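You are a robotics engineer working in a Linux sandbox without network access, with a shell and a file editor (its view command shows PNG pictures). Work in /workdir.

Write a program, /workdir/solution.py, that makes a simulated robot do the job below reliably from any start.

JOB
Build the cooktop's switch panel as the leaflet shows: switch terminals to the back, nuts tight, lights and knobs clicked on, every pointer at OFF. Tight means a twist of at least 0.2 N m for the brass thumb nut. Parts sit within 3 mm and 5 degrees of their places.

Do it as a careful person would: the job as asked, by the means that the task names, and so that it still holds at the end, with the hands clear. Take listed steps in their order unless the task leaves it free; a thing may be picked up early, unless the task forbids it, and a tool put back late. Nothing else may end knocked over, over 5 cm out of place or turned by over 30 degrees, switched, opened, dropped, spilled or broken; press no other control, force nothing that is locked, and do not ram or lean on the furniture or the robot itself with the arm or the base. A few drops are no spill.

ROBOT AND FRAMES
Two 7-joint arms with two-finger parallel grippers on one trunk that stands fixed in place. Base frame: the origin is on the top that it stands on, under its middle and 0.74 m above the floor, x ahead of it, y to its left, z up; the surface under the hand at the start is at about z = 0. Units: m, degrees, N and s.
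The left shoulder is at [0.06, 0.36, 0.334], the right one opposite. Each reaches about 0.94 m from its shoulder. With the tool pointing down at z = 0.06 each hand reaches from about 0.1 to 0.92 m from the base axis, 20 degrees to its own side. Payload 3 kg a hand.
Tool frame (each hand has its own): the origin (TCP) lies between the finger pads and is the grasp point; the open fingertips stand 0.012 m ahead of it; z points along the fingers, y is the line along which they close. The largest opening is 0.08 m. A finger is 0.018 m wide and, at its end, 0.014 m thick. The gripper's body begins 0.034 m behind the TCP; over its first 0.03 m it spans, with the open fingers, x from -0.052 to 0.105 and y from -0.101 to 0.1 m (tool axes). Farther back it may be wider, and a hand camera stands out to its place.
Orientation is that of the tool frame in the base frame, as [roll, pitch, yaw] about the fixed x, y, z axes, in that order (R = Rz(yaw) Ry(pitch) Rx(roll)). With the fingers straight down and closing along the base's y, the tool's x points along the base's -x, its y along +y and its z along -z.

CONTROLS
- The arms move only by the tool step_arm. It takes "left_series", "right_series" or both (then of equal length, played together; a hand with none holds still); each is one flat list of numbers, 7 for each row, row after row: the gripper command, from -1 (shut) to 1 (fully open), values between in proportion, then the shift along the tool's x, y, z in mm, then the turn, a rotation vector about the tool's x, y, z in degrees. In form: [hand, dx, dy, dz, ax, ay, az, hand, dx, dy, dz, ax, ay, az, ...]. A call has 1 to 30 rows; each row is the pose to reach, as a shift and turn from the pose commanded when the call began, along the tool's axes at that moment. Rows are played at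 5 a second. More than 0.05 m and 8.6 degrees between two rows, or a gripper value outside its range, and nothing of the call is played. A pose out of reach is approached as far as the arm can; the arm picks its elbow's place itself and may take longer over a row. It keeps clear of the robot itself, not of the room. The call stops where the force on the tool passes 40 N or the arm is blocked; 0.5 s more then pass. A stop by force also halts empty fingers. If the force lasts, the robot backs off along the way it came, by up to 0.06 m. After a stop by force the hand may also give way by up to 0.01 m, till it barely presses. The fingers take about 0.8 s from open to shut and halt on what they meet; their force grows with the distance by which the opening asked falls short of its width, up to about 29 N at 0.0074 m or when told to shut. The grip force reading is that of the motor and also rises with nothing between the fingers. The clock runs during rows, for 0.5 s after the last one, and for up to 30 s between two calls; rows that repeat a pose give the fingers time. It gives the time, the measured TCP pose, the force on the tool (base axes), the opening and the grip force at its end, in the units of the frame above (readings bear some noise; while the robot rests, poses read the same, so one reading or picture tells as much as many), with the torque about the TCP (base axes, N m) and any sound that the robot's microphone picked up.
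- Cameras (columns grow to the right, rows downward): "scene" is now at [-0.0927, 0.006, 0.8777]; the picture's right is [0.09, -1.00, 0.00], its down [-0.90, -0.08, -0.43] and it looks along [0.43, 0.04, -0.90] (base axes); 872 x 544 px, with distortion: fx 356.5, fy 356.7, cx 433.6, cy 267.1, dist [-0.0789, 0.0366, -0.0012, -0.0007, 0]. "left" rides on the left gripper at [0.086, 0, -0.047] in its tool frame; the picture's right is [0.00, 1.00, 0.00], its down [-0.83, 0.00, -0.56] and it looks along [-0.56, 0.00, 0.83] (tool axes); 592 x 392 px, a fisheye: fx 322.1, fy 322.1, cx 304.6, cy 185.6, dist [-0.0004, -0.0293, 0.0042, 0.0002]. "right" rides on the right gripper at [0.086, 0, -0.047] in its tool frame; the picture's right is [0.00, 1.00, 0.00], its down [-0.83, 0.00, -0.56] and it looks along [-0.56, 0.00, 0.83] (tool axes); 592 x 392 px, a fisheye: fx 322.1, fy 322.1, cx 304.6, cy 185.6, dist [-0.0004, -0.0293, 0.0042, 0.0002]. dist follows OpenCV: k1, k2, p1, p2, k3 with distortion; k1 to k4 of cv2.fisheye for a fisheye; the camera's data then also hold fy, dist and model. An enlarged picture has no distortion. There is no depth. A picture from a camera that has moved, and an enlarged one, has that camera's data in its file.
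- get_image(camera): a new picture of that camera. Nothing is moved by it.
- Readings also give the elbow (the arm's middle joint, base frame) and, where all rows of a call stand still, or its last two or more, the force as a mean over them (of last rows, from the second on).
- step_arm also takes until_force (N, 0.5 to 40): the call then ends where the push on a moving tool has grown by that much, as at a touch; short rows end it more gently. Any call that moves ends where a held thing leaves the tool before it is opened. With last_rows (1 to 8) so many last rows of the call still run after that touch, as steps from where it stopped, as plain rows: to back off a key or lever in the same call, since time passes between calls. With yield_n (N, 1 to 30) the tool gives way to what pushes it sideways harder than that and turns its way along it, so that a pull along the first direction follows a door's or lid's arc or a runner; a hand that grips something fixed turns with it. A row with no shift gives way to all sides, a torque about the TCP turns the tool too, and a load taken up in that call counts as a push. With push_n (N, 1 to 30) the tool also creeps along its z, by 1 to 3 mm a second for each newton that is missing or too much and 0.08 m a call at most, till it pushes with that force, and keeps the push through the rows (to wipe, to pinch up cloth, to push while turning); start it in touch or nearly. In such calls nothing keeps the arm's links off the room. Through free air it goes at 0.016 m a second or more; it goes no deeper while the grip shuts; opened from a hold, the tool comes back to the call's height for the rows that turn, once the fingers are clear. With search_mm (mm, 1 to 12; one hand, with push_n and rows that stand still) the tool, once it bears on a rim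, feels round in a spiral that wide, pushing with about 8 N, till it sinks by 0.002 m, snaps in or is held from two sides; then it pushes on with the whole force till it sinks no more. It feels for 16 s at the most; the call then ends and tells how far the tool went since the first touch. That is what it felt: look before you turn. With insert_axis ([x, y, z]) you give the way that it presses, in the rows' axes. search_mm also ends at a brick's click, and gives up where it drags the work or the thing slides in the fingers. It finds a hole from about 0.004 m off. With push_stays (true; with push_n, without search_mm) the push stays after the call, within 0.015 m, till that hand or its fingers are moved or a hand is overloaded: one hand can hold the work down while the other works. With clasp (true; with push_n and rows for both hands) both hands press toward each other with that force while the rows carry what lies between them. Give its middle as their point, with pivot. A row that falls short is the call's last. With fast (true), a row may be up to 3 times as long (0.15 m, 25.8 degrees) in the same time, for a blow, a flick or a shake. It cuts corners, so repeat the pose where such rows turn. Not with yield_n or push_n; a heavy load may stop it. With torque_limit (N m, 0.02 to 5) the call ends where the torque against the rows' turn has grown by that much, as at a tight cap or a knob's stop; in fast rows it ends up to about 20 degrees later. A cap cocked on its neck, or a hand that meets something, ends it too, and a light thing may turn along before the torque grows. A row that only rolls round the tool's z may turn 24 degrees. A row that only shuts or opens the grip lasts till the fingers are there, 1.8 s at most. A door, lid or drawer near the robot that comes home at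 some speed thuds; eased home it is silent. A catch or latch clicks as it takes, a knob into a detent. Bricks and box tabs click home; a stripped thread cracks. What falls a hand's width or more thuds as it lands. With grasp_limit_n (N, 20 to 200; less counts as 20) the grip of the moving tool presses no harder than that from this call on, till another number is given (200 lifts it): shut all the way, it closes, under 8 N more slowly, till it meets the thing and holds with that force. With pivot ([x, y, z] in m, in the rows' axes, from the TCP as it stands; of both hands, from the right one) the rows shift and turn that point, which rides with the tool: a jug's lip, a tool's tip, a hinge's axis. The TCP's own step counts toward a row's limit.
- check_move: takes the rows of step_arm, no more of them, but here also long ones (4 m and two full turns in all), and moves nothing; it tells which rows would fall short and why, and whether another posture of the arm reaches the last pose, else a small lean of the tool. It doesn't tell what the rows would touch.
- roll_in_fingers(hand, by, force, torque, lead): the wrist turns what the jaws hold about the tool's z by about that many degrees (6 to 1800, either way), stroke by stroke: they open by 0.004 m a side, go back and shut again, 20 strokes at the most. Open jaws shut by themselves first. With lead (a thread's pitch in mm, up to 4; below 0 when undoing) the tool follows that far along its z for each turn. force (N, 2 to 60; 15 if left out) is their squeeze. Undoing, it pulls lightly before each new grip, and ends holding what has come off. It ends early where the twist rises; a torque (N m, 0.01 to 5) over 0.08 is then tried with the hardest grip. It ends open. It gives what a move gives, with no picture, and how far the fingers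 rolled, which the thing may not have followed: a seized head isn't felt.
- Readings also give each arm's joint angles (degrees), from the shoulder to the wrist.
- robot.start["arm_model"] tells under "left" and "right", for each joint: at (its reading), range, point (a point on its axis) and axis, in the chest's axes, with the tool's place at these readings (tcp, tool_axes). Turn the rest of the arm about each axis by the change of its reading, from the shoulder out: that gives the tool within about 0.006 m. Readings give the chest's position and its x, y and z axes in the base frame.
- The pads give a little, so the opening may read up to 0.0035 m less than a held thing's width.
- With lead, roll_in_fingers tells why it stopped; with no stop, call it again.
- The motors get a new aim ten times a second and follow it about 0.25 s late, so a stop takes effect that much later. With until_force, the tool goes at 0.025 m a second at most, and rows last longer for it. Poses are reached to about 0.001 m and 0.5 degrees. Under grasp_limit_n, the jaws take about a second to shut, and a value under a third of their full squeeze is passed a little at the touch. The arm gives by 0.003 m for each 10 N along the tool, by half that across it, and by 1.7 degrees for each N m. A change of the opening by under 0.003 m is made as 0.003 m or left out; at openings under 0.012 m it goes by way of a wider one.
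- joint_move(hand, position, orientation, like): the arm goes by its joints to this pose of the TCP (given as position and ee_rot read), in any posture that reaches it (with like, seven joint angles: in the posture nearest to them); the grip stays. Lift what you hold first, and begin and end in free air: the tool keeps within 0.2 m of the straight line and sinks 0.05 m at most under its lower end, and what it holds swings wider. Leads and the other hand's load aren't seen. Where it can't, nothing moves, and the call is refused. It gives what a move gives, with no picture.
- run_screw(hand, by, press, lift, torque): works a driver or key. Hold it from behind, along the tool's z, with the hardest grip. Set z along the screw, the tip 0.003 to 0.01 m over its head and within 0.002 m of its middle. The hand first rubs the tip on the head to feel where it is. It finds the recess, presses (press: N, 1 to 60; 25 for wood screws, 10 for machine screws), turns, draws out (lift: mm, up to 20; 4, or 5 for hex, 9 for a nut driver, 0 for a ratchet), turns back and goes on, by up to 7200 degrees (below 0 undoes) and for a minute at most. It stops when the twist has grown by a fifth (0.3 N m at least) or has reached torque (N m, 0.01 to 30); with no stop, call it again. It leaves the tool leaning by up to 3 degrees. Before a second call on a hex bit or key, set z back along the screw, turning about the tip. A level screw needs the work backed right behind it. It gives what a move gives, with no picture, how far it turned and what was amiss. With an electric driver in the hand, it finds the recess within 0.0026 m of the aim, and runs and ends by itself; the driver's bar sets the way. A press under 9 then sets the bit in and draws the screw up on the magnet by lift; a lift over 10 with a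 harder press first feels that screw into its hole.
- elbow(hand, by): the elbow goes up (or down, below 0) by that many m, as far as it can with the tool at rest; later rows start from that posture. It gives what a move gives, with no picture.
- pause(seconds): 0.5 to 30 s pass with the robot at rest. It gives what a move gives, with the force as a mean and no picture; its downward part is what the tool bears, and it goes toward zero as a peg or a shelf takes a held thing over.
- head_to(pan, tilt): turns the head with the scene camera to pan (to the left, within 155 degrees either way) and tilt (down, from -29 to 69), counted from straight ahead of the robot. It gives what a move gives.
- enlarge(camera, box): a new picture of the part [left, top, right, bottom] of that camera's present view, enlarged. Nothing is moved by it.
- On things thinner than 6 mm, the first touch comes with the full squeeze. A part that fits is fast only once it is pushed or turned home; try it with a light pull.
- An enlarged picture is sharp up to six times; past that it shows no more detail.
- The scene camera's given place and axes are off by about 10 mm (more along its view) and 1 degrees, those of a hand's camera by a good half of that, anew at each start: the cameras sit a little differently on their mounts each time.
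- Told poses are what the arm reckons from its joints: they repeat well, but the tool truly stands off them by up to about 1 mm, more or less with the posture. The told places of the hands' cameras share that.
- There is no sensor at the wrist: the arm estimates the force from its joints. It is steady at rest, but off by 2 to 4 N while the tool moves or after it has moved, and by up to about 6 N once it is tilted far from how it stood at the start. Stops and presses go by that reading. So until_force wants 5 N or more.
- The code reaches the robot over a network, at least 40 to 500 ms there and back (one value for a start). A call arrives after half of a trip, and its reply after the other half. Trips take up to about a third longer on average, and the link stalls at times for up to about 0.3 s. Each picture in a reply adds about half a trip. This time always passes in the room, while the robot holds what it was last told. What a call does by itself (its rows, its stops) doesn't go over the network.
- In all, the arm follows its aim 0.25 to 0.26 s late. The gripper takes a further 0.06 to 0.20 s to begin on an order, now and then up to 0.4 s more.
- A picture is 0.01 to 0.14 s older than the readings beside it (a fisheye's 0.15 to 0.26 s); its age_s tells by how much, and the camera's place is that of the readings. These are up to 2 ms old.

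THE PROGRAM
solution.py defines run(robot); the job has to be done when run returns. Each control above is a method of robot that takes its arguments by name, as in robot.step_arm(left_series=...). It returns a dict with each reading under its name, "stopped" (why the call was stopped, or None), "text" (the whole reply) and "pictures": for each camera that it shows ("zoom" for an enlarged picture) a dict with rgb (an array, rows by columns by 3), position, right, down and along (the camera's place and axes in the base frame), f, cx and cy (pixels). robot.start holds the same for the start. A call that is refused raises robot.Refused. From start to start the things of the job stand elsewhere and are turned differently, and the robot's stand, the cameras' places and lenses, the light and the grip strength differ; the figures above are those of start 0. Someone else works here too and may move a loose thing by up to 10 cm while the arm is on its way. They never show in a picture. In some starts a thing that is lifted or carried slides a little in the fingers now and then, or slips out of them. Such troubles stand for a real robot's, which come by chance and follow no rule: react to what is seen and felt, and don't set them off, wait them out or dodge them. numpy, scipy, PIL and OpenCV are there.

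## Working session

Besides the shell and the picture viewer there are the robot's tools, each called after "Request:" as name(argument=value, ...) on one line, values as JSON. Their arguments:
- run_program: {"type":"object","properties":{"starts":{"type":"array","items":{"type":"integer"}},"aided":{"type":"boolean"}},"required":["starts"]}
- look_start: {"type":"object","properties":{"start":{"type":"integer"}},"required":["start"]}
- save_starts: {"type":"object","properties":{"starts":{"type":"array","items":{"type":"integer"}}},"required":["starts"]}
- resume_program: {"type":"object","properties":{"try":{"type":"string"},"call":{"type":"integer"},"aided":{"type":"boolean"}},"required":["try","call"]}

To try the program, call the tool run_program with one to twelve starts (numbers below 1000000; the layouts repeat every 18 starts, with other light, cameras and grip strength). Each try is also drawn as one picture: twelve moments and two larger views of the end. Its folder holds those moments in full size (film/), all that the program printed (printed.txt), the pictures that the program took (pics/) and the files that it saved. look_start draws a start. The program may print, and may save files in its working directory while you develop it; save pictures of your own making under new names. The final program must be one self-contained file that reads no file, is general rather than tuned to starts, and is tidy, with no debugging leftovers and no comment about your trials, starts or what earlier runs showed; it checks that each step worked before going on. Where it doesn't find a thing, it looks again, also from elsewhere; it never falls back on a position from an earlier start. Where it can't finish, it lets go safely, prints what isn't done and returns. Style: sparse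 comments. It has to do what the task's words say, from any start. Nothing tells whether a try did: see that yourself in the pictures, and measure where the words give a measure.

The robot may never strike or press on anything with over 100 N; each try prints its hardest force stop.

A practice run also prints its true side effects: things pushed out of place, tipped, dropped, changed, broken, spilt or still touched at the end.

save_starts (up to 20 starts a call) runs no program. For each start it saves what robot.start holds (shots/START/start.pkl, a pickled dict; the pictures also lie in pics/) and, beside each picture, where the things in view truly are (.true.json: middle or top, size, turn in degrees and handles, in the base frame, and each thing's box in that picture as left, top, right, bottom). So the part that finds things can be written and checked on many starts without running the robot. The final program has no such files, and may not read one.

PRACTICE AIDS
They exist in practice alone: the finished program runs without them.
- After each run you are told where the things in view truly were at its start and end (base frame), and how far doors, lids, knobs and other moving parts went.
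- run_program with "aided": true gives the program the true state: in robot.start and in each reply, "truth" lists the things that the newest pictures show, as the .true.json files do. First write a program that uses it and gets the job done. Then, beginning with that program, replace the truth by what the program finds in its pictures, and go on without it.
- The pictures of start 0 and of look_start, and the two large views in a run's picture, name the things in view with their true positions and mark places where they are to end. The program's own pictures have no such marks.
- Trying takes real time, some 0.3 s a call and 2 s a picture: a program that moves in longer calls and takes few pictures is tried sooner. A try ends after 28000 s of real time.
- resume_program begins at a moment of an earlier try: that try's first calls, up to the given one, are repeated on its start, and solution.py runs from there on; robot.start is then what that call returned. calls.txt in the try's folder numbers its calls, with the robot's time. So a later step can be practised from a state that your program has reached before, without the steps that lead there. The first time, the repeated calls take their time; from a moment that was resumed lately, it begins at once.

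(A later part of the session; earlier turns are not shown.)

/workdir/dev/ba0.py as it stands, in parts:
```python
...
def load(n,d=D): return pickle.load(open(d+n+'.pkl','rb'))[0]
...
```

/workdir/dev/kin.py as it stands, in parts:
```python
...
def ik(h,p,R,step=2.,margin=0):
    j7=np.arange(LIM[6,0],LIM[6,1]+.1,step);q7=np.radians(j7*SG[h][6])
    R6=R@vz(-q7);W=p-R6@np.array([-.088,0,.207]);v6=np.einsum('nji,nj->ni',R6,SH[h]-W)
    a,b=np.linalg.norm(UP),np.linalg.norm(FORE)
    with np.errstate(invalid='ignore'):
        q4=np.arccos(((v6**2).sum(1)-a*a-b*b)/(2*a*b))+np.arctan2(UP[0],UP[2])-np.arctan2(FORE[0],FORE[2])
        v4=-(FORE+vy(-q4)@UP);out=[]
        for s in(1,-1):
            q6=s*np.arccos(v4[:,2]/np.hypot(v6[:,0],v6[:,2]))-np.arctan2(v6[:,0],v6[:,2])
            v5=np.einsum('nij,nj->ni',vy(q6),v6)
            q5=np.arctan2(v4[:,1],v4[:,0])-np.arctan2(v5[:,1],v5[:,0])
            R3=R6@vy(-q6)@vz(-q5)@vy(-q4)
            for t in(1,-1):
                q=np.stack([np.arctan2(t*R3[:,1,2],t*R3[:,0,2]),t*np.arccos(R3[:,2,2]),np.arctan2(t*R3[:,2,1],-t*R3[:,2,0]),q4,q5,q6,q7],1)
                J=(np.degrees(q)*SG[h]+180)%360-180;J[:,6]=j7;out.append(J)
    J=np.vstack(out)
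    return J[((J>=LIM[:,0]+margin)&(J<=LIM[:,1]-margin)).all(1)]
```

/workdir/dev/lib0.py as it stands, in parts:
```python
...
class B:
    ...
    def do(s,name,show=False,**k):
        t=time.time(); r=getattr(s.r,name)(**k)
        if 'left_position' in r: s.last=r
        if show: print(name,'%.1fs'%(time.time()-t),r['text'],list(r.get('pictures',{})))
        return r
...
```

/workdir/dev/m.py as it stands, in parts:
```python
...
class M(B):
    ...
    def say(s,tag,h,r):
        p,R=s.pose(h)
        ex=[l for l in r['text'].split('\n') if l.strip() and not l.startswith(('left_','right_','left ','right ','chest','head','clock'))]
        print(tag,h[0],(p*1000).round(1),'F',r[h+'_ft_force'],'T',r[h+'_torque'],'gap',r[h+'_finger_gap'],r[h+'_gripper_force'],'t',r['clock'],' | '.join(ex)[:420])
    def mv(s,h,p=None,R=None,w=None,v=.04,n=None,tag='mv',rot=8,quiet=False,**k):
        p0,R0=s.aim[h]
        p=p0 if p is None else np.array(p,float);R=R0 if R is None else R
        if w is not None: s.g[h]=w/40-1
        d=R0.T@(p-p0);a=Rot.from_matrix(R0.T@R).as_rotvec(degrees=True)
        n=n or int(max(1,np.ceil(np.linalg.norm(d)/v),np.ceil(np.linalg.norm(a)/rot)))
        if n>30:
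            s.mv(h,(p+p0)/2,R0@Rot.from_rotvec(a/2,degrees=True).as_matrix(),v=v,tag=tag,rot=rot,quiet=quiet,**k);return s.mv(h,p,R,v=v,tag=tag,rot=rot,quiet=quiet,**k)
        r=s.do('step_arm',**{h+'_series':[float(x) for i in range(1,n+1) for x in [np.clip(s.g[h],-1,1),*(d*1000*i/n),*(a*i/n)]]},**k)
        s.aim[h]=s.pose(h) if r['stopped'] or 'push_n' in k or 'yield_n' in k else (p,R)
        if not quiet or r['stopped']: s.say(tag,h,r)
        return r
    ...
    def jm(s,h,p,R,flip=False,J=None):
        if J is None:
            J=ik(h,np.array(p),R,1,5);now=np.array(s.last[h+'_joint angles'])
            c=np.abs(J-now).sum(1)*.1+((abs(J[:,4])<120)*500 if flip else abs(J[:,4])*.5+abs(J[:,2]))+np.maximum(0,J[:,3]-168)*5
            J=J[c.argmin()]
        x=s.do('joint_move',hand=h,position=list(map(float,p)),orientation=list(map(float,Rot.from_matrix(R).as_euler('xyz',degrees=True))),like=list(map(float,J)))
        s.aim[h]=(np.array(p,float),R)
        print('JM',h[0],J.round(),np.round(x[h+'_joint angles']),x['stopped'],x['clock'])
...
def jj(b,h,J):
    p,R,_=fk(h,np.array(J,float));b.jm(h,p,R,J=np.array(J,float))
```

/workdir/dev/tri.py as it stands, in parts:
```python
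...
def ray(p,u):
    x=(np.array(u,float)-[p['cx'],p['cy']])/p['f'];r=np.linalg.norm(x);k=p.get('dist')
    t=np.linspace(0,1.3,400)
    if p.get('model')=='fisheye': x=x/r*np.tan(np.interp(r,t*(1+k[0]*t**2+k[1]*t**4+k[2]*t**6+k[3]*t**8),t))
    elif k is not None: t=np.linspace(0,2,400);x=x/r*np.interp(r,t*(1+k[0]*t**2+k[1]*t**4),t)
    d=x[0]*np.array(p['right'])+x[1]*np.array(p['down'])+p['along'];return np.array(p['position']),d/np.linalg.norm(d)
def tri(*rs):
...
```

View /workdir/runs/014_start11/film.png

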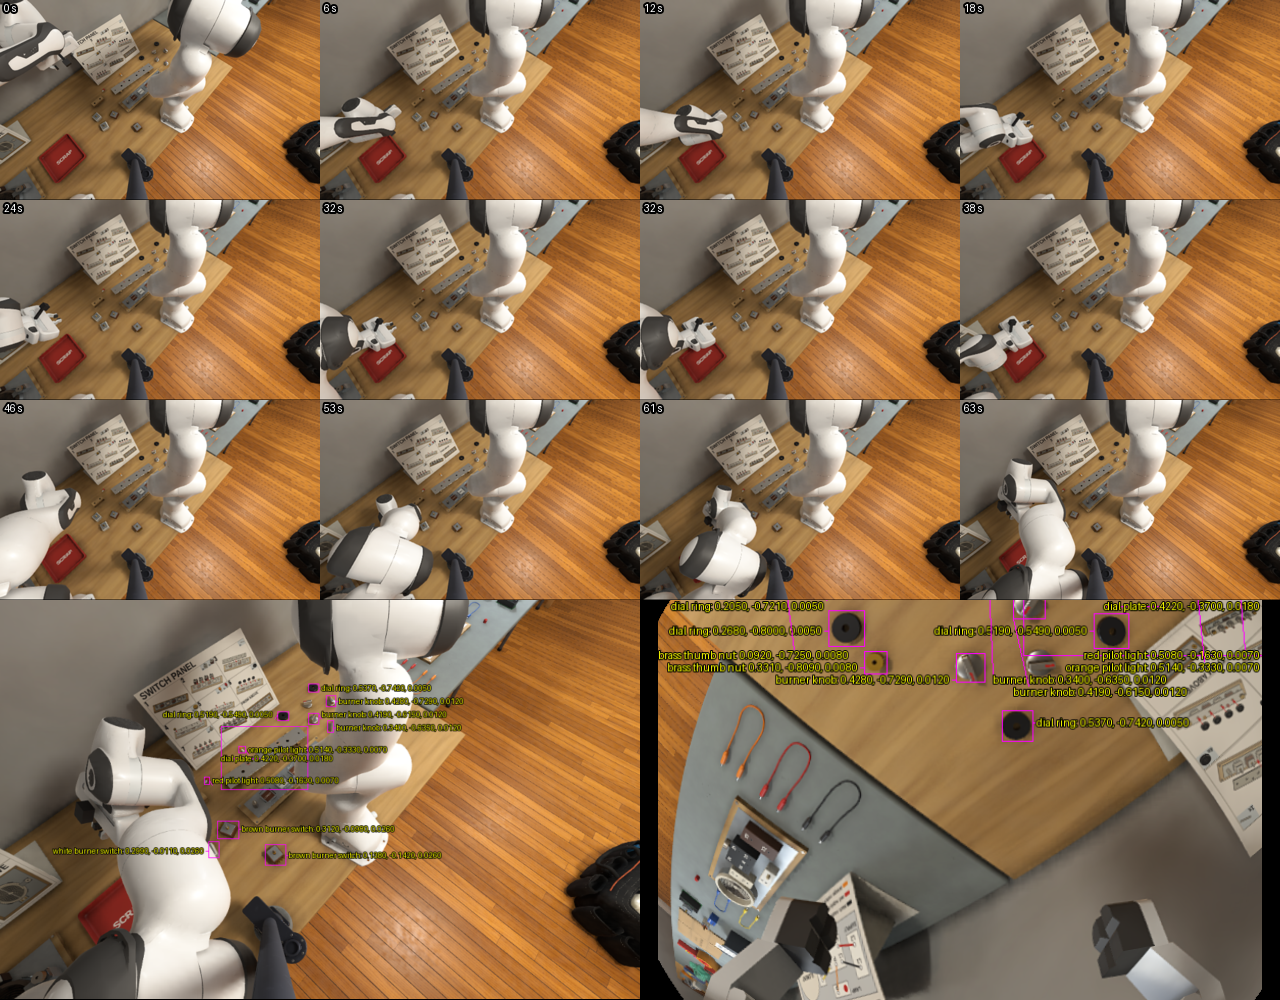

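```bash
cd /workdir; cat > solution.py <<'EOF'
import sys,os; sys.path.insert(0,'/workdir/dev')
from m import *
def run(robot):
    b=M(robot);h='left'
    jj(b,'right',[-45,-10,0,120,0,70,0])
    for lean,yaw in((-20,0),(-45,0),(45,-150),(55,-150),(65,-150)):
        R=rz(yaw)@DOWN@ry(lean)
        try:
            b.jm(h,[.62,.06,.2],R)
        except robot.Refused: print('ref');continue
        b.mv(h,[.62,.06,.075],w=20,quiet=1)
        b.mv(h,[.62,.06,.0],v=.003,until_force=5,tag='lean %d'%lean)
        b.mv(h,[.62,.06,.2],quiet=1)
EOF
```

```text
(no output)
```

Request:
run_program(starts=[11], aided=true)

```text
start 11: the program ran to its end; ended at 55 s after 21 calls; force stops 0; side effects: none; picture: runs/015_start11/film.png
truly, at the start (base frame, m): brown burner switch middle [0.138, -0.142, 0.026], turned 84.0 degrees; white burner switch middle [0.299, -0.011, 0.026], turned -104.0 degrees; brown burner switch middle [0.312, -0.098, 0.026], turned -69.0 degrees; white burner switch middle [0.382, -0.014, 0.026], turned -86.0 degrees; dial plate middle [0.422, -0.37, 0.018], turned -96.0 degrees; dial ring middle [0.519, -0.549, 0.005], turned -105.0 degrees; dial ring middle [0.205, -0.721, 0.005], turned 80.0 degrees; dial ring middle [0.537, -0.742, 0.005], turned 96.0 degrees; dial ring middle [0.268, -0.8, 0.005], turned 111.0 degrees; brass thumb nut middle [0.092, -0.725, 0.008], turned 173.0 degrees; brass thumb nut middle [0.331, -0.809, 0.008], turned 150.0 degrees; red pilot light middle [0.508, -0.163, 0.007], turned -67.0 degrees; orange pilot light middle [0.514, -0.333, 0.007], turned -7.0 degrees; burner knob middle [0.34, -0.635, 0.012], turned -143.0 degrees; burner knob middle [0.428, -0.729, 0.012], turned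 -113.0 degrees; burner knob middle [0.419, -0.615, 0.012], turned -165.0 degrees
truly, at the end (base frame, m): brown burner switch middle [0.138, -0.142, 0.026], turned 84.0 degrees; white burner switch middle [0.299, -0.011, 0.026], turned -104.0 degrees; brown burner switch middle [0.312, -0.098, 0.026], turned -69.0 degrees; white burner switch middle [0.382, -0.014, 0.026], turned -86.0 degrees; dial plate middle [0.422, -0.37, 0.018], turned -96.0 degrees; dial ring middle [0.519, -0.549, 0.005], turned -105.0 degrees; dial ring middle [0.205, -0.721, 0.005], turned 80.0 degrees; dial ring middle [0.537, -0.742, 0.005], turned 96.0 degrees; dial ring middle [0.268, -0.8, 0.005], turned 111.0 degrees; brass thumb nut middle [0.092, -0.725, 0.008], turned 173.0 degrees; brass thumb nut middle [0.331, -0.809, 0.008], turned 150.0 degrees; red pilot light middle [0.508, -0.163, 0.007], turned -67.0 degrees; orange pilot light middle [0.514, -0.333, 0.007], turned -7.0 degrees; burner knob middle [0.34, -0.635, 0.012], turned -143.0 degrees; burner knob middle [0.428, -0.729, 0.012], turned -113.0 degrees; burner knob middle [0.419, -0.615, 0.012], turned -165.0 degrees
JM r [-45. -10.   0. 120.   0.  70.   0.] [-44. -10.  -1. 120.  -0.  70.   0.] None 2.3
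JM l [ 30.  18.  -1. 120. -22.  25.  47.] [ 30.  18.  -2. 121. -21.  25.  46.] None 4.3
lean -20 l [620.   59.4  14.7] F [0.9, 0.2, 2.4] T [0.01, 0.12, 0.03] gap 0.0198 0.1 t 11.0 stopped in row 22 (left hand): the force on the tool changed by as much as was asked; the commanded pose now lies on the row's line, as far along as the tool got
JM l [ 21.  18.   6. 121. -95.  20. 113.] [ 21.  18.   6. 121. -94.  20. 113.] None 15.4
lean -45 l [619.4  59.5  32.4] F [1.8, 0.1, 3.2] T [0.14, 0.26, 0.15] gap 0.0198 0.0 t 21.2 stopped in row 16 (left hand): the force on the tool changed by as much as was asked; the commanded pose now lies on the row's line, as far along as the tool got
JM l [ 36.  21.  -1. 117. -68.  43. -63.] [ 36.  21.  -1. 117. -67.  43. -63.] None 27.8
lean 45 l [620.2  59.8  15.2] F [0.6, -0.1, 1.7] T [0.01, 0.16, 0.32] gap 0.0198 0.1 t 34.5 stopped in row 22 (left hand): the force on the tool changed by as much as was asked; the commanded pose now lies on the row's line, as far along as the tool got
JM l [ 31.  22.   7. 117. -81.  52. -52.] [ 31.  22.   7. 117. -81.  52. -52.] None 37.5
lean 55 l [620.   59.7  16.6] F [0.8, -2.0, 2.0] T [0.21, -0.06, 0.47] gap 0.0198 0.1 t 44.1 stopped in row 22 (left hand): the force on the tool changed by as much as was asked; the commanded pose now lies on the row's line, as far along as the tool got
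JM l [ 64.  26. -27. 117. -81.  49. -45.] [ 62.  26. -25. 117. -81.  50. -45.] None 47.7
lean 65 l [620.2  60.1  28. ] F [1.4, -0.3, 3.4] T [0.15, 0.28, 0.2] gap 0.0198 0.1 t 53.6 stopped in row 18 (left hand): the force on the tool changed by as much as was asked; the commanded pose now lies on the row's line, as far along as the tool got
```

```bash
cd /workdir
cat > dev/core.py <<'EOF'
"""Builds the cooktop's switch panel.

Lengths are in mm, angles in degrees, poses 4x4 matrices in the base frame.
A part's frame has x to its back, y to its left and z up.
"""
import itertools

import cv2
import numpy as np
from numpy.linalg import inv, norm
from scipy.optimize import least_squares
from scipy.spatial import cKDTree
from scipy.spatial.transform import Rotation


class Trouble(Exception):
    """A step did not work."""


# ---------------------------------------------------------------- geometry

def spin(axis, angle):
    a = np.radians(angle)
    k = "xyz".index(axis)
    i, j = (k + 1) % 3, (k + 2) % 3
    m = np.zeros(np.shape(a) + (3, 3))
    m[..., k, k] = 1
    m[..., i, i] = m[..., j, j] = np.cos(a)
    m[..., j, i] = np.sin(a)
    m[..., i, j] = -np.sin(a)
    return m


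def pose_of(position, axes):
    pose = np.eye(4)
    pose[:3, :3], pose[:3, 3] = axes, position
    return pose


def shift(x=0.0, y=0.0, z=0.0):
    return pose_of((x, y, z), np.eye(3))


def turn(axis, angle):
    return pose_of((0, 0, 0), spin(axis, angle))


def twist(v):
    return pose_of(v[:3], Rotation.from_rotvec(v[3:], degrees=True).as_matrix())


def untwist(pose):
    return np.r_[pose[:3, 3], Rotation.from_matrix(pose[:3, :3]).as_rotvec(degrees=True)]


def apart(a, b):
    v = untwist(inv(a) @ b)
    return norm(v[:3]), norm(v[3:])


def between(a, b, count):
    v = untwist(inv(a) @ b)
    return [a @ twist(v * (i + 1) / count) for i in range(count)]


def carry(pose, points):
    return np.asarray(points, float) @ pose[:3, :3].T + pose[:3, 3]


def heading(v):
    return np.degrees(np.arctan2(v[1], v[0]))


def lattice(xs, ys, zs, step=8):
    ticks = [np.linspace(a, b, int(np.ceil((b - a) / step)) + 1) for a, b in (xs, ys, zs)]
    return np.stack(np.meshgrid(*ticks), -1).reshape(-1, 3)


def circle(radius, z, x=0.0, y=0.0, count=24):
    a = np.linspace(0, 2 * np.pi, count, endpoint=False)
    return np.stack([x + radius * np.cos(a), y + radius * np.sin(a), z + 0 * a], 1)


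DOWN = np.diag([-1.0, 1, -1, 1])


# -------------------------------------------------------------------- arms

def beads(link, a, b, radius, count):
    return [(link, *p, radius) for p in np.linspace(a, b, count)]


LIMITS = np.array([[-164, 164], [-99, 99], [-164, 164], [6, 174], [-164, 164], [-33, 179], [-209, 119]])
UPPER_ARM, FOREARM, WRIST = np.array([[82.5, 0, 316], [-82.5, 0, 384], [-88, 0, 207]])

# Balls that fill an arm: link, centre in the link's frame, radius.
BODY = np.array(
    beads(0, (0, 0, -310), (0, 0, -200), 76, 4) + beads(0, (-70, -22, -300), (-70, 22, -300), 80, 2)
    + beads(1, (0, 0, -160), (0, -70, 0), 60, 5)
    + beads(2, (0, 70, 0), (0, 0, 170), 60, 5) + beads(2, (0, 0, 0), (0, 0, 80), 60, 2)
    + beads(3, (-82, 0, -110), (0, 55, 0), 60, 4) + beads(4, (0, -55, 0), (-82, 0, 110), 60, 4)
    + beads(5, (0, 0, -230), (0, 40, -170), 57, 2) + beads(5, (0, 75, -140), (0, 85, -50), 35, 3)
    + beads(5, (0, 30, 0), (0, 70, 0), 55, 2)
    + beads(6, (0, 0, 0), (-88, 0, -30), 55, 3) + beads(6, (-88, 0, 20), (-88, 0, 65), 47, 2)
    + beads(7, (0, -60, -122), (0, 0, -122), 30, 2) + beads(7, (0, -72, -68), (0, 72, -68), 34, 5)
    + beads(7, (-40, -80, -57), (-40, 80, -57), 14, 7) + beads(7, (50, 0, -85), (91, 0, -58), 17, 2)
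    + beads(7, (0, -42, 0), (0, 42, 0), 13, 4))


def hand_boxes(opening):
    """The hand as boxes in the tool frame: lower and upper corners, and the margin to keep."""
    y = opening / 2
    boxes = [(-9, y, -6, 9, y + 14, 12, 1.5), (-10, y, -34, 10, y + 25, -6, 1.5),
             (-9, -y - 14, -6, 9, -y, 12, 1.5), (-10, -y - 25, -34, 10, -y, -6, 1.5),
             (-33, -102, -100, 33, 102, -34, 2.5), (-52, -102, -100, 0, 102, -46, 3),
             (30, -8, -100, 80, 8, -62, 3), (75, -14, -75, 104, 14, -46, 3)]
    boxes = np.array(boxes)
    return boxes[:, :3], boxes[:, 3:6], boxes[:, 6]


class Arm:
    def __init__(self, side, reply):
        self.side = side
        self.outward = 1 if side == "left" else -1
        self.shoulder = np.array([60, 360 * self.outward, 334.3])
        self.sense = np.array([-self.outward, 1] * 3 + [-self.outward])
        self.body = BODY
        self.read(reply)
        self.aim, self.opening = self.pose, 80

    def read(self, reply):
        def get(name):
            return np.array(reply[f"{self.side}_{name}"], float)

        self.joints, self.gap, self.force = get("joint angles"), get("finger_gap") * 1000, get("ft_force")
        self.pose = pose_of(get("position") * 1000,
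                            Rotation.from_euler("xyz", get("ee_rot"), degrees=True).as_matrix())

    def bear(self, points):
        """Counts these points (tool frame) as part of the hand."""
        self.body = np.vstack([BODY] + [np.r_[7, p, 4] for p in points])

    def links(self, joints):
        q = np.asarray(joints, float) * self.sense
        axes = [spin("z", 0 * q[..., 0])]
        for i, axis in enumerate("zyzyzyz"):
            axes.append(axes[-1] @ spin(axis, q[..., i]))
        shoulder = self.shoulder + 0 * q[..., :3]
        elbow = shoulder + axes[3] @ UPPER_ARM
        wrist = elbow + axes[4] @ FOREARM
        origins = [shoulder] * 3 + [elbow] * 2 + [wrist] * 2 + [wrist + axes[6] @ WRIST]
        return np.stack(origins, -2), np.stack(axes, -3)

    def tool(self, joints):
        origins, axes = self.links(joints)
        return pose_of(origins[7], axes[7])

    def balls(self, joints):
        origins, axes = self.links(joints)
        link = self.body[:, 0].astype(int)
        return origins[..., link, :] + (axes[..., link, :, :] @ self.body[:, 1:4, None])[..., 0]

    def solve(self, pose):
        """All postures that reach a pose, in steps of the last joint."""
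        q7 = np.arange(LIMITS[6, 0] + 3, LIMITS[6, 1] - 2, 2.5) * self.sense[6]
        r6 = pose[:3, :3] @ spin("z", -q7)
        v6 = np.einsum("nji,nj->ni", r6, self.shoulder - pose[:3, 3] + r6 @ WRIST)
        a, b = norm(UPPER_ARM), norm(FOREARM)
        found = []
        with np.errstate(invalid="ignore"):
            q4 = np.degrees(np.arccos(((v6 ** 2).sum(1) - a * a - b * b) / (2 * a * b))
                            + np.arctan2(UPPER_ARM[0], UPPER_ARM[2]) - np.arctan2(FOREARM[0], FOREARM[2]))
            v4 = -FOREARM - spin("y", -q4) @ UPPER_ARM
            for s, t in itertools.product((1, -1), repeat=2):
                q6 = np.degrees(s * np.arccos(v4[:, 2] / np.hypot(v6[:, 0], v6[:, 2]))
                                - np.arctan2(v6[:, 0], v6[:, 2]))
                q5 = heading(v4.T) - heading(np.einsum("nij,nj->in", spin("y", q6), v6))
                r3 = r6 @ spin("y", -q6) @ spin("z", -q5) @ spin("y", -q4)
                q1, q3 = heading(t * r3[:, :, 2].T), heading(t * r3[:, 2].T * [[-1], [1], [0]])
                q = np.stack([q1, t * np.degrees(np.arccos(r3[:, 2, 2])), q3, q4, q5, q6], 1)
                found.append(np.c_[(q + 180) % 360 - 180, q7] * self.sense)
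        found = np.vstack(found)
        return found[((found > LIMITS[:, 0] + 1.5) & (found < LIMITS[:, 1] - 1.5)).all(1)]


def strain(joints):
    """How awkward postures are."""
    room = np.minimum(joints - LIMITS[:, 0], LIMITS[:, 1] - joints)
    return (np.maximum(np.array([15, 15, 15, 8, 15, 10, 20]) - room, 0).sum(1) * 3
            + abs(joints) @ [0.05, 0, 0.25, 0, 0.3, 0, 0] + np.maximum(80 - joints[:, 3], 0))


def gaps(a, a_radii, b, b_radii):
    d = (a ** 2).sum(-1)[..., :, None] + (b ** 2).sum(-1)[..., None, :] - 2 * a @ np.swapaxes(b, -1, -2)
    return (np.sqrt(np.maximum(d, 0)) - a_radii[:, None] - b_radii).min((-1, -2))


# ------------------------------------------------------------------ motion

POLE = np.array(beads(0, (0, 0, 0), (-93, 0, 880), 26, 30) + beads(0, (0, 0, 10), (0, 0, 30), 46, 2)
                + beads(0, (0, 0, 103), (68, 0, 103), 16, 5))
TRAVEL_FLOOR = 72


class Motion:
    """Moves the arms, clear of each other and of the known surroundings."""

    def __init__(self, robot):
        self.robot = robot
        self.arms = [Arm(side, robot.start) for side in ("left", "right")]
        self.walls = cKDTree(lattice((790, 790), (-1200, 1200), (0, 800), 40))
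        self.random = np.random.default_rng(0)

    def other(self, arm):
        return self.arms[arm is self.arms[0]]

    def call(self, control, **args):
        try:
            reply = getattr(self.robot, control)(**args)
        except self.robot.Refused as refusal:
            raise Trouble(f"{control} was refused: {refusal}") from None
        if "left_position" in reply:
            for arm in self.arms:
                arm.read(reply)
        return reply

    def slack(self, arm, joints, floor=None, beside=None):
        """The clearance of each posture, less the margins."""
        other = self.other(arm)
        at, link, radii = arm.balls(joints), arm.body[:, 0], arm.body[:, 4]
        inner, outer, moving, hand = link <= 2, link >= 5, link >= 2, link == 7
        low = at[..., 2] - radii
        extra = 0 if floor is None else 8
        slack = [gaps(at[:, outer], radii[outer], at[:, inner], radii[inner]) - 18,
                 gaps(at[:, moving], radii[moving], other.balls(other.joints if beside is None else beside),
                      other.body[:, 4]) - 18 - extra,
                 gaps(at[:, moving], radii[moving], POLE[:, 1:4], POLE[:, 4]) - 12 - extra,
                 (self.walls.query(at[:, outer], distance_upper_bound=150)[0] - radii[outer]).min(1) - 14 - extra,
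                 low[:, moving & ~hand].min(1) - 45]
        if floor is not None:
            slack.append(low[:, moving].min(1) - floor)
        return np.min(slack, 0)

    def postures(self, arm, poses, beside=None):
        """The cost and first posture of the easiest way to follow poses; None if there is none."""
        costs = last = None
        for pose in poses[::-1]:
            joints = arm.solve(pose)
            cost = strain(joints)
            if last is not None and len(joints):
                change = abs(joints[:, None] - last).max(2)
                cost += (costs + 0.5 * change + np.where(change > 45, np.inf, 0)).min(1)
            best = [i for i in np.argsort(cost)[:70] if np.isfinite(cost[i])]
            if not best:
                return None
            slack = self.slack(arm, joints[best], beside=beside)
            if slack.max() < 0:
                return None
            last, costs = joints[best][slack >= 0], (cost[best] + 2 * np.maximum(15 - slack, 0))[slack >= 0]
        costs = costs / len(poses) + 0.05 * abs(last - arm.joints).max(1)
        return costs.min(), last[costs.argmin()]

    def route(self, arm, goal):
        ends = np.array([arm.joints, goal])
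        excused = np.minimum(self.slack(arm, ends, TRAVEL_FLOOR), 0) - 2

        def free(a, b):
            joints = np.linspace(a, b, int(abs(a - b).max() / 2.5) + 2)
            least = np.minimum((excused + 0.4 * abs(joints[:, None] - ends).max(2)).min(1), 0)
            return (self.slack(arm, joints, TRAVEL_FLOOR) >= least).all()

        if free(*ends):
            return [goal]
        trees = [[[ends[0]]], [[ends[1]]]]
        for i in range(1500):
            via = ends[0] + self.random.choice([0, 1, self.random.random()]) * (ends[1] - ends[0])
            via += self.random.normal([0, -8, 0, -12, 0, 10, 0], 6 + i / 12)
            via = np.clip(via, LIMITS[:, 0] + 6, LIMITS[:, 1] - 6)
            if self.slack(arm, via[None], TRAVEL_FLOOR)[0] < 10:
                continue
            joined = []
            for tree in trees:
                path = min(tree, key=lambda p: norm(p[-1] - via))
                if free(path[-1], via):
                    tree.append(path + [via])
                    joined.append(path)
            if len(joined) == 2:
                path, short = joined[0] + [via] + joined[1][::-1], [0]
                while short[-1] < len(path) - 1:
                    k = short[-1]
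                    short.append(next(j for j in range(len(path) - 1, k, -1) if j == k + 1 or free(path[k], path[j])))
                return [path[k] for k in short[1:]]
        raise Trouble(f"no clear way for the {arm.side} arm")

    def swing(self, arm, goal, pose=None, depth=0):
        """One joint move, halved while the tool would stray from the straight line."""
        way = arm.links(np.linspace(arm.joints, goal, 21))[0][:, 7]
        stray = norm(way - np.linspace(way[0], way[-1], 21), axis=1).max()
        if depth < 3 and (stray > 130 or way[:, 2].min() < way[[0, -1], 2].min() - 30):
            self.swing(arm, (arm.joints + goal) / 2, None, depth + 1)
            return self.swing(arm, goal, pose, depth + 1)
        pose = arm.tool(goal) if pose is None else pose
        reply = self.call("joint_move", hand=arm.side, position=(pose[:3, 3] / 1000).tolist(), like=goal.tolist(),
                          orientation=Rotation.from_matrix(pose[:3, :3]).as_euler("xyz", degrees=True).tolist())
        arm.aim = pose
        if reply["stopped"] or apart(arm.pose, pose)[0] > 4:
            arm.aim = arm.pose
            raise Trouble(f"the {arm.side} arm was stopped on its way: {reply['stopped']}")

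    def travel(self, arm, goal, pose=None):
        for via in self.route(arm, goal):
            self.swing(arm, via, pose if via is goal else None)

    def series(self, arm, poses):
        back = inv(arm.aim)
        return {f"{arm.side}_series": [float(v) for p in poses for v in (arm.opening / 40 - 1, *untwist(back @ p))]}

    def reachable(self, arm, poses):
        return "fall short" not in self.call("check_move", **self.series(arm, poses))["text"]

    def glide(self, arm, *goals, speed=120, **options):
        """Straight moves through the goals; True if the last one was reached."""
        poses = [arm.aim]
        for goal in goals:
            length, angle = apart(poses[-1], goal)
            poses += between(poses[-1], goal, int(max(length * 5 / speed, angle / 8)) + 1)
        for i in range(1, len(poses), 30):
            rows = poses[i:i + 30]
            reply = self.call("step_arm", **self.series(arm, rows), **options)
            length, angle = apart(arm.pose, rows[-1])
            if reply["stopped"] or length > 3 or angle > 2.5:
                arm.aim = arm.pose
                return False
            arm.aim = rows[-1]
        return True

    def grip(self, arm, opening):
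        arm.opening = opening
        self.call("step_arm", **self.series(arm, [arm.aim]))

    def press(self, arm, force, rows=3, **options):
        reply = self.call("step_arm", **self.series(arm, [arm.aim] * rows), push_n=force, **options)
        arm.aim = arm.pose
        return reply["text"]
EOF
cat > dev/t_core.py <<'EOF'
from core import *
import pickle,time
np.set_printoptions(precision=1,suppress=True,linewidth=200)
class R: start=pickle.load(open('/workdir/shots/0/start.pkl','rb'))
m=Motion(R)
for a in m.arms:
    print(untwist(inv(a.pose)@a.tool(a.joints)))
    t=time.time();J=a.solve(a.pose);print(len(J),time.time()-t,max(apart(a.tool(j),a.pose) for j in J))
    t=time.time();print(m.postures(a,[a.pose,shift(z=-30)@a.pose]),a.joints,time.time()-t)
g=pickle.load(open('/workdir/runs/009_start1/guard.pkl','rb'))
print([(e[2],e[3],round(m.slack(m.arms[1],np.array([e[6]]))[0])) for e in g if e[0]=='in'])
EOF
cd dev; python t_core.py
```

```text
[ 0.3 -0.1 -0.1 -0.   0.   0. ]
79 0.0008144378662109375 (np.float64(6.456171315449266e-13), np.float64(4.423668120237428e-14))
(np.float64(2.0414512565815586), array([  8.4,  -8.1,   0.7, 139.7,   0.1,  48.5,   9. ])) [  4.8  -8.2   4.3 139.7   0.8  48.5   8.5] 0.014280080795288086
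[ 0.  -0.5  0.3  0.  -0.   0.1]
77 0.0005650520324707031 (np.float64(8.572055414176037e-12), np.float64(8.9718419805114e-13))
(np.float64(5.853322292482095), array([  1.7,  -0.4,   9.9, 115.4,   0.1,  64.9,  11.5])) [  6.8  -0.4   4.7 115.5   0.   64.9  11.6] 0.009649515151977539
[(np.float64(0.09), np.int64(180), -10), (np.float64(0.05), np.int64(180), -1), (np.float64(0.09), np.int64(-150), -9), (np.float64(0.11), np.int64(-150), -10), (np.float64(0.11), np.int64(180), -7), (np.float64(0.13), np.int64(-90), -5), (np.float64(0.05), np.int64(-90), -3), (np.float64(0.09), np.int64(150), -11), (np.float64(0.05), np.int64(180), -1), (np.float64(0.11), np.int64(180), -10), (np.float64(0.07), np.int64(0), 6), (np.float64(0.13), np.int64(0), -10), (np.float64(0.11), np.int64(150), -7), (np.float64(0.05), np.int64(-90), 3), (np.float64(0.07), np.int64(150), -12), (np.float64(0.13), np.int64(-150), -2), (np.float64(0.05), np.int64(180), 6), (np.float64(0.09), np.int64(-90), 0), (np.float64(0.05), np.int64(180), 9), (np.float64(0.09), np.int64(150), -9), (np.float64(0.05), np.int64(180), 8), (np.float64(0.13), np.int64(90), 2), (np.float64(0.13), np.int64(150), -10), (np.float64(0.11), np.int64(-90), -6), (np.float64(0.13), np.int64(180), -10), (np.float64(0.05), np.int64(0), 9), (np.float64(0.13), np.int64(180), -11), (np.float64(0.13), np.int64(90), 7), (np.float64(0.11), np.int64(0), -10), (np.float64(0.07), np.int64(180), -6), (np.float64(0.13), np.int64(-150), 0), (np.float64(0.13), np.int64(180), -2), (np.float64(0.07), np.int64(150), -12), (np.float64(0.09), np.int64(180), -5), (np.float64(0.11), np.int64(90), -1), (np.float64(0.13), np.int64(180), -8), (np.float64(0.11), np.int64(0), -6), (np.float64(0.05), np.int64(180), 8), (np.float64(0.07), np.int64(180), -6), (np.float64(0.13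), np.int64(150), -12)]
```

```bash
cd /workdir; cat > dev/parts.py <<'EOF'
from core import *


# ------------------------------------------------------------------- parts

def block_of(xs, ys, top):
    return np.vstack([lattice(xs, ys, (z, z), 9) for z in np.linspace(top, 1, int(top / 14) + 2)])


def post_of(radius, low, top, x=0.0, y=0.0):
    return np.vstack([circle(r, z, x, y, int(r) + 4) for z in np.linspace(low, top, int((top - low) / 10) + 2)
                      for r in np.arange(radius, 0, -9)])


ANY_YAW = range(0, 360, 30)
BOTH_WAYS = (0, 180)
LEANS = (0, -15, 15, -30, 30, 45)


class Kind:
    """A sort of part as it rests, with its frame under its middle."""

    def __init__(self, name, cloud, holds, symmetric=False, body=np.eye(4)):
        self.name, self.cloud, self.symmetric, self.body = name, np.vstack(cloud), symmetric, body
        self.grasps = sorted((Grasp(yaw, lean, offset, height, width, fits)
                              for yaws, leans, offsets, height, width, fits in holds
                              for yaw, lean, offset in itertools.product(yaws, leans, offsets)),
                             key=lambda grasp: grasp.cost)


class Grasp:
    """The pads' lowest bumps at a height on the part; fits: it can be mounted from this grasp."""

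    def __init__(self, yaw, lean, offset, height, width, fits):
        self.width, self.fits, self.opening = width, fits, min(width + 16, 80)
        self.cost = abs(lean) + 3 * abs(offset)
        self.pose = (turn("z", yaw) @ shift(offset, 0, height) @ DOWN @ turn("y", lean)
                     @ shift(5.5 * np.sign(lean), 0, -8.4))


SWITCH = Kind("switch", [block_of((-22, 22), (-20, 20), 25), lattice((31, 31), (-16, 16), (18, 18)), post_of(4, 32, 52)],
              [(BOTH_WAYS, LEANS, [0], 15, 40, True), (ANY_YAW, LEANS, [0], 40, 6, False)])
PLATE = Kind("plate", [lattice((-29, 29), (-170, 170), (3, 3), 10)],
             [((90, 270), [0], [0], -1, 58, True)])
NUT = Kind("nut", [post_of(13, 1, 15)],
           [(ANY_YAW, [0], [0], 7, 25, True), (ANY_YAW, LEANS[1:], [0, -5, 5], 7, 25, False)], symmetric=True)
RING = Kind("ring", [post_of(21, 1, 9)],
            [(ANY_YAW, [0], [0], 5.6, 42, True), (ANY_YAW, LEANS[1:], [0, -6, 6, -11, 11], 6.2, 42, False)],
            symmetric=True)
KNOB = Kind("knob", [post_of(18.5, 1, 6), block_of((-17, 17), (-5, 5), 24)],
            [(BOTH_WAYS, [0], [0], 15, 10, True), (BOTH_WAYS, LEANS[1:], [0, -8, 8], 16, 10, False),
             (ANY_YAW, [0], [0], 5, 37, False)])
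LIGHT = Kind("standing light", [post_of(6.5, 0, 10.5), post_of(4, -14, 0)],
             [(ANY_YAW, [0], [0], 5.6, 13, True)], symmetric=True)
LYING_LIGHT = Kind("light", [block_of((-5, 5), (-6.5, 6.5), 13), block_of((6, 19), (-4, 4), 10)],
                   [([180], [46], [0], 6.5, 13, True), (BOTH_WAYS, LEANS[:5], [0], 6.3, 13, False),
                    ((90, 270), [0], [0], 5.6, 24.5, False)],
                   symmetric=True, body=shift(5.25, 0, 6.5) @ turn("y", -90))
PANEL = Kind("panel", [lattice((-50, 50), (-194, 194), (13, 13), 10), post_of(9, 20, 42, 0, 152),
                       post_of(9, 20, 42, 0, -152), post_of(3, 48, 57, 0, 152), post_of(3, 48, 57, 0, -152)], [])
BLOCK = Kind("block", [block_of((-18, 18), (-40, 40), 20)], [])


class Part:
    def __init__(self, kind, pose, colour=""):
        self.kind, self.pose, self.colour = kind, pose, colour

    @property
    def spot(self):
        return self.pose[:2, 3]

    def __str__(self):
        return f"{self.colour} {self.kind.name}".strip()
EOF
cat > dev/plan.py <<'EOF'
from parts import *


# ---------------------------------------------------------------- planning

PARKED = np.array([-75.0, -12, 0, 108, 0, 72, 0])


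class Way:
    """How an arm gets down to a pose: the posture to hover in, and the poses from there on."""

    def __init__(self, arm, cost, joints, poses):
        self.arm, self.cost, self.joints, self.poses = arm, cost, joints, poses


class Planner(Motion):
    def __init__(self, robot):
        super().__init__(robot)
        self.parts = []
        self.clutter = np.zeros((0, 3))

    def cloud(self, without=None):
        return np.vstack([self.clutter] + [carry(p.pose, p.kind.cloud) for p in self.parts if p is not without])

    def parking(self, arm, spot):
        """A rest posture, with the shoulder's housing turned aside from work nearby."""
        towards = spot[:2] - arm.shoulder[:2]
        if norm(towards) > 300:
            return PARKED
        first = np.clip(-arm.outward * heading(towards), -60, 75)
        return np.r_[first, -12, PARKED[0] - first, PARKED[3:]]

    def make_room(self, arm, spot):
        other = self.other(arm)
        rest = self.parking(other, spot)
        if abs(other.joints - rest).max() > 15:
            self.travel(other, rest)

    @staticmethod
    def hand_clear(poses, opening, cloud):
        low, high, margin = hand_boxes(opening)
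        corners = np.array([c for box in zip(low, high) for c in itertools.product(*zip(*box))])
        if carry(poses[-1], corners)[:, 2].min() < 0.8:
            return False
        cloud = cloud[norm(cloud[:, :2] - poses[-1][:2, 3], axis=1) < 220]
        for a, b in zip(poses[::-1], poses[-2::-1]):
            for pose in [a] + between(a, b, 4)[:-1]:
                points = carry(inv(pose), cloud)[:, None]
                if (norm(np.maximum(np.maximum(low - points, points - high), 0), axis=2) < margin).any():
                    return False
        return True

    def way_to(self, arm, tool, opening, cloud, rise=30):
        lowest = (carry(tool, arm.body[arm.body[:, 0] == 7, 1:4])[:, 2] - arm.body[arm.body[:, 0] == 7, 4]).min()
        lift = max(TRAVEL_FLOOR + 8 - lowest, rise + 10)
        spot = tool[:2, 3]
        outward = min((spot - c for c in [a.shoulder[:2] for a in self.arms] + [np.zeros(2)]), key=norm)
        options = [(0, rise, 0)]
        if norm(outward) < 260:
            options += [(70, rise, 15), (90, 12, 30)]
        for away, near, penalty in options:
            poses = [shift(*(outward / norm(outward) * away), lift) @ tool, shift(z=near) @ tool, tool]
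            found = self.postures(arm, poses, self.parking(self.other(arm), spot))
            if found and self.hand_clear(poses, opening, cloud):
                return Way(arm, found[0] + penalty, found[1], poses)
        return None
EOF
cat > dev/tru.py <<'EOF'
from parts import *
import json,glob
def from_truth(things):
    out=[]
    for t in things:
        c=np.array(t['centre'])*1000;n=t['name'];Y=turn('z',t['yaw']+90);F=shift(c[0],c[1],0)@Y
        if 'switch' in n: out.append(Part(SWITCH,F@shift(-4.5,0,max(0,c[2]-26)),n.split()[0]))
        elif 'plate' in n: out.append(Part(PLATE,F@shift(z=c[2]-2)))
        elif 'nut' in n: out.append(Part(NUT,F))
        elif 'ring' in n: out.append(Part(RING,F))
        elif 'knob' in n: out.append(Part(KNOB,F))
        elif 'light' in n:
            if c[2]>12: out.append(Part(LIGHT,F@shift(z=c[2]+1.75),n.split()[0]))
            else: out.append(Part(LYING_LIGHT,F@turn('z',90)@shift(-7),n.split()[0]))
    return out
def layout(s):
    T={}
    for f in glob.glob('/workdir/shots/%d/pics/*.true.json'%s):
        for t in json.load(open(f))['things']: T[t['name'],tuple(t['centre'])]=t
    return from_truth(T.values())
EOF
cat > dev/t_plan.py <<'EOF'
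from plan import *
from tru import *
import pickle,time,sys
np.set_printoptions(precision=0,suppress=True,linewidth=200)
for s in range(18):
    class R: start=pickle.load(open('/workdir/shots/%d/start.pkl'%s,'rb'))
    m=Planner(R);m.parts=layout(s);pl=[p for p in m.parts if p.kind is PLATE][0]
    m.parts.append(Part(PANEL,pl.pose@shift(-115,0,-16)))
    t0=time.time();out=[]
    for p in m.parts[:-1]:
        cloud=m.cloud(p);best=None
        for fits in (True,False):
            for g in p.kind.grasps:
                if g.fits!=fits or (best and g.cost>best[0]): continue
                for a in m.arms:
                    w=m.way_to(a,p.pose@g.pose,g.opening,cloud)
                    if w and (not best or w.cost+g.cost<best[0]): best=(w.cost+g.cost,g,w)
            if best: break
        r=min(norm(p.spot-a.shoulder[:2]) for a in m.arms)
        if not best: out.append('%s %s r%.0f NONE'%(p,p.spot,r))
        elif not best[1].fits or best[0]>70: out.append('%s %s r%.0f %s %s g%.0f c%.0f J%s'%(p,p.spot,r,'fit' if best[1].fits else 'FETCH',best[2].arm.side,best[1].cost,best[0],best[2].joints))
    print(s,len(m.parts),'%.0fs'%(time.time()-t0),*out,sep='\n    ' if out else ' ')
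EOF
cd dev; python t_plan.py
```

```text
0
    17
    2s
    ring [ 263. -414.] r210 fit right g0 c80 J[  38.    7.  -61.  160. -158.  -18.  -21.]
    red light [509. 345.] r449 FETCH left g0 c5 J[ -1.  12.   3. 147.  -2.  21.   4.]
1
    17
    4s
    brown switch [299. 395.] r241 FETCH right g15 c37 J[ 60.  57.  16.  73. -12.  38. -16.]
    white switch [164. 486.] r163 fit left g45 c73 J[-35.  -5.   4. 172. -26.  56.  -8.]
    orange light [416. 485.] r378 FETCH left g30 c40 J[-15.  13.  -0. 141. -15.  54. -14.]
2
    17
    2s
    red light [ 411. -129.] r420 FETCH left g0 c6 J[ 54.  30.   0. 116.  -0.  35.   2.]
    orange light [ 454. -291.] r400 FETCH right g0 c9 J[   3.    6.    6.  156.   -2.   18. -138.]
3
    17
    6s
    ring [ 184. -421.] r138 FETCH right g45 c75 J[-24.  -5.  -6. 172.   3.  58.   2.]
4
    17
    2s
    white switch [195. 399.] r140 fit left g45 c145 J[  12.  -83. -110.  172.  -65.   90.   76.]
    red light [571. 341.] r511 fit left g46 c70 J[-79.  53.  64. 142.  -1.   9.  89.]
5
    17
    15s
    ring [ 88. -38.] r323 FETCH left g48 c88 J[  77.   17.    7.  134.    2.   59. -174.]
    ring [   3. -225.] r147 FETCH right g45 c103 J[ 57.  -7.  41. 172.  25.  59.   2.]
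    red light [461. 351.] r401 fit left g46 c73 J[ 95.  46. -69. 151.  -0.  29. -68.]
    orange light [412. 182.] r395 FETCH right g0 c7 J[ 57.  35.   0. 105.  -0.  39.  29.]
6
    17
    2s
    brown switch [301. 238.] r270 FETCH right g0 c9 J[ 66.  35.   2. 105.  -2.  39.  12.]
    red light [362. 164.] r360 FETCH right g0 c8 J[ 60.  30.  -0. 115.   0.  35. -21.]
7
    17
    1s
    ring [ 132. -501.] r158 fit right g0 c119 J[-102.    8.   45.  156.  161.  -19.   16.]
    orange light [527.  12.] r583 fit right g46 c77 J[ 99.  48. -53. 122. -23.  25. -71.]
8
    17
    7s
    ring [ 178. -319.] r125 NONE
9
    17
    2s
    ring [ 220. -425.] r173 fit right g0 c94 J[-61.  10.  46. 154. 158. -20.  46.]
    ring [ 146. -525.] r186 fit right g0 c87 J[ -19.   13.  -52.  152. -151.  -22.  -34.]
10
    17
    2s
    brown switch [ 248. -125.] r301 FETCH left g0 c7 J[ 71.  20.  -2. 133.   1.  27.  49.]
    red light [ 419. -131.] r426 FETCH left g0 c6 J[ 55.  30.  -1. 114.   1.  35.  69.]
11
    17
    2s
    brown switch [ 308. -100.] r359 FETCH left g0 c7 J[ 59.  20.   3. 133.  -2.  27.  24.]
    red light [ 511. -169.] r489 FETCH left g0 c6 J[51. 43. -2. 92.  2. 46. 72.]
12
    17
    6s
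    ring [117. -57.] r308 FETCH left g15 c42 J[  52.   12.   27.  145.    5.   37. -148.]
    red light [504. 200.] r472 FETCH left g0 c5 J[ 19.  14.   1. 143.  -0.  23. -11.]
    orange light [510.  96.] r522 FETCH left g0 c5 J[ 29.  20.   1. 133.  -1.  27.  -1.]
13
    17
    6s
    ring [ 178. -376.] r119 FETCH right g78 c167 J[-96. -73.  98. 168.  67. 108. -38.]
    orange light [518.  22.] r569 FETCH left g0 c6 J[ 38.  25.  -2. 123.   1.  32.  82.]
14
    17
    7s
    ring [ 181. -342.] r122 FETCH left g30 c75 J[ 44.  53.  38.  94.   1.  37. -84.]
    ring [ 144. -494.] r158 fit right g0 c118 J[-95.   8.  43. 156. 162. -19.  32.]
    red light [400. 238.] r361 FETCH left g0 c8 J[ 31.   2. -11. 163.   1.  15.  49.]
    orange light [474.  60.] r511 FETCH left g0 c6 J[ 35.  19.   1. 135.  -1.  26.  26.]
    knob [ 392. -371.] r332 FETCH right g0 c11 J[-13.  -2.  11. 168.   2.  14.  54.]
15
    17
    2s
    brown switch [ 132. -185.] r190 fit right g30 c153 J[ -15.  -46.  103.  158. -143.  -31.  -98.]
    ring [  80. -545.] r186 fit right g0 c88 J[ -40.   13.  -52.  152. -150.  -22.  -28.]
    red light [ 444. -126.] r450 FETCH left g0 c6 J[ 49.  32.   2. 112.  -2.  37.  54.]
    orange light [ 509. -215.] r472 FETCH left g0 c8 J[50. 49.  2. 81. -2. 51. 59.]
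16
    17
    10s
    ring [110. -27.] r337 FETCH left g30 c70 J[  72.   14.    6.  139.   15.   54. -164.]
    nut [ 249. -466.] r217 fit right g0 c71 J[  30.   10.  -69.  160. -149.  -19.   32.]
    orange light [518. 174.] r494 FETCH left g0 c6 J[ 20.  17.   2. 138.  -1.  25. -41.]
17
    17
    9s
    ring [127.   2.] r364 FETCH left g30 c70 J[ 35.  16.  30. 139.   0.  56.  16.]
    red light [363. 361.] r303 FETCH left g0 c31 J[ 36.  -7. -43. 172. -21.  14.  26.]
```

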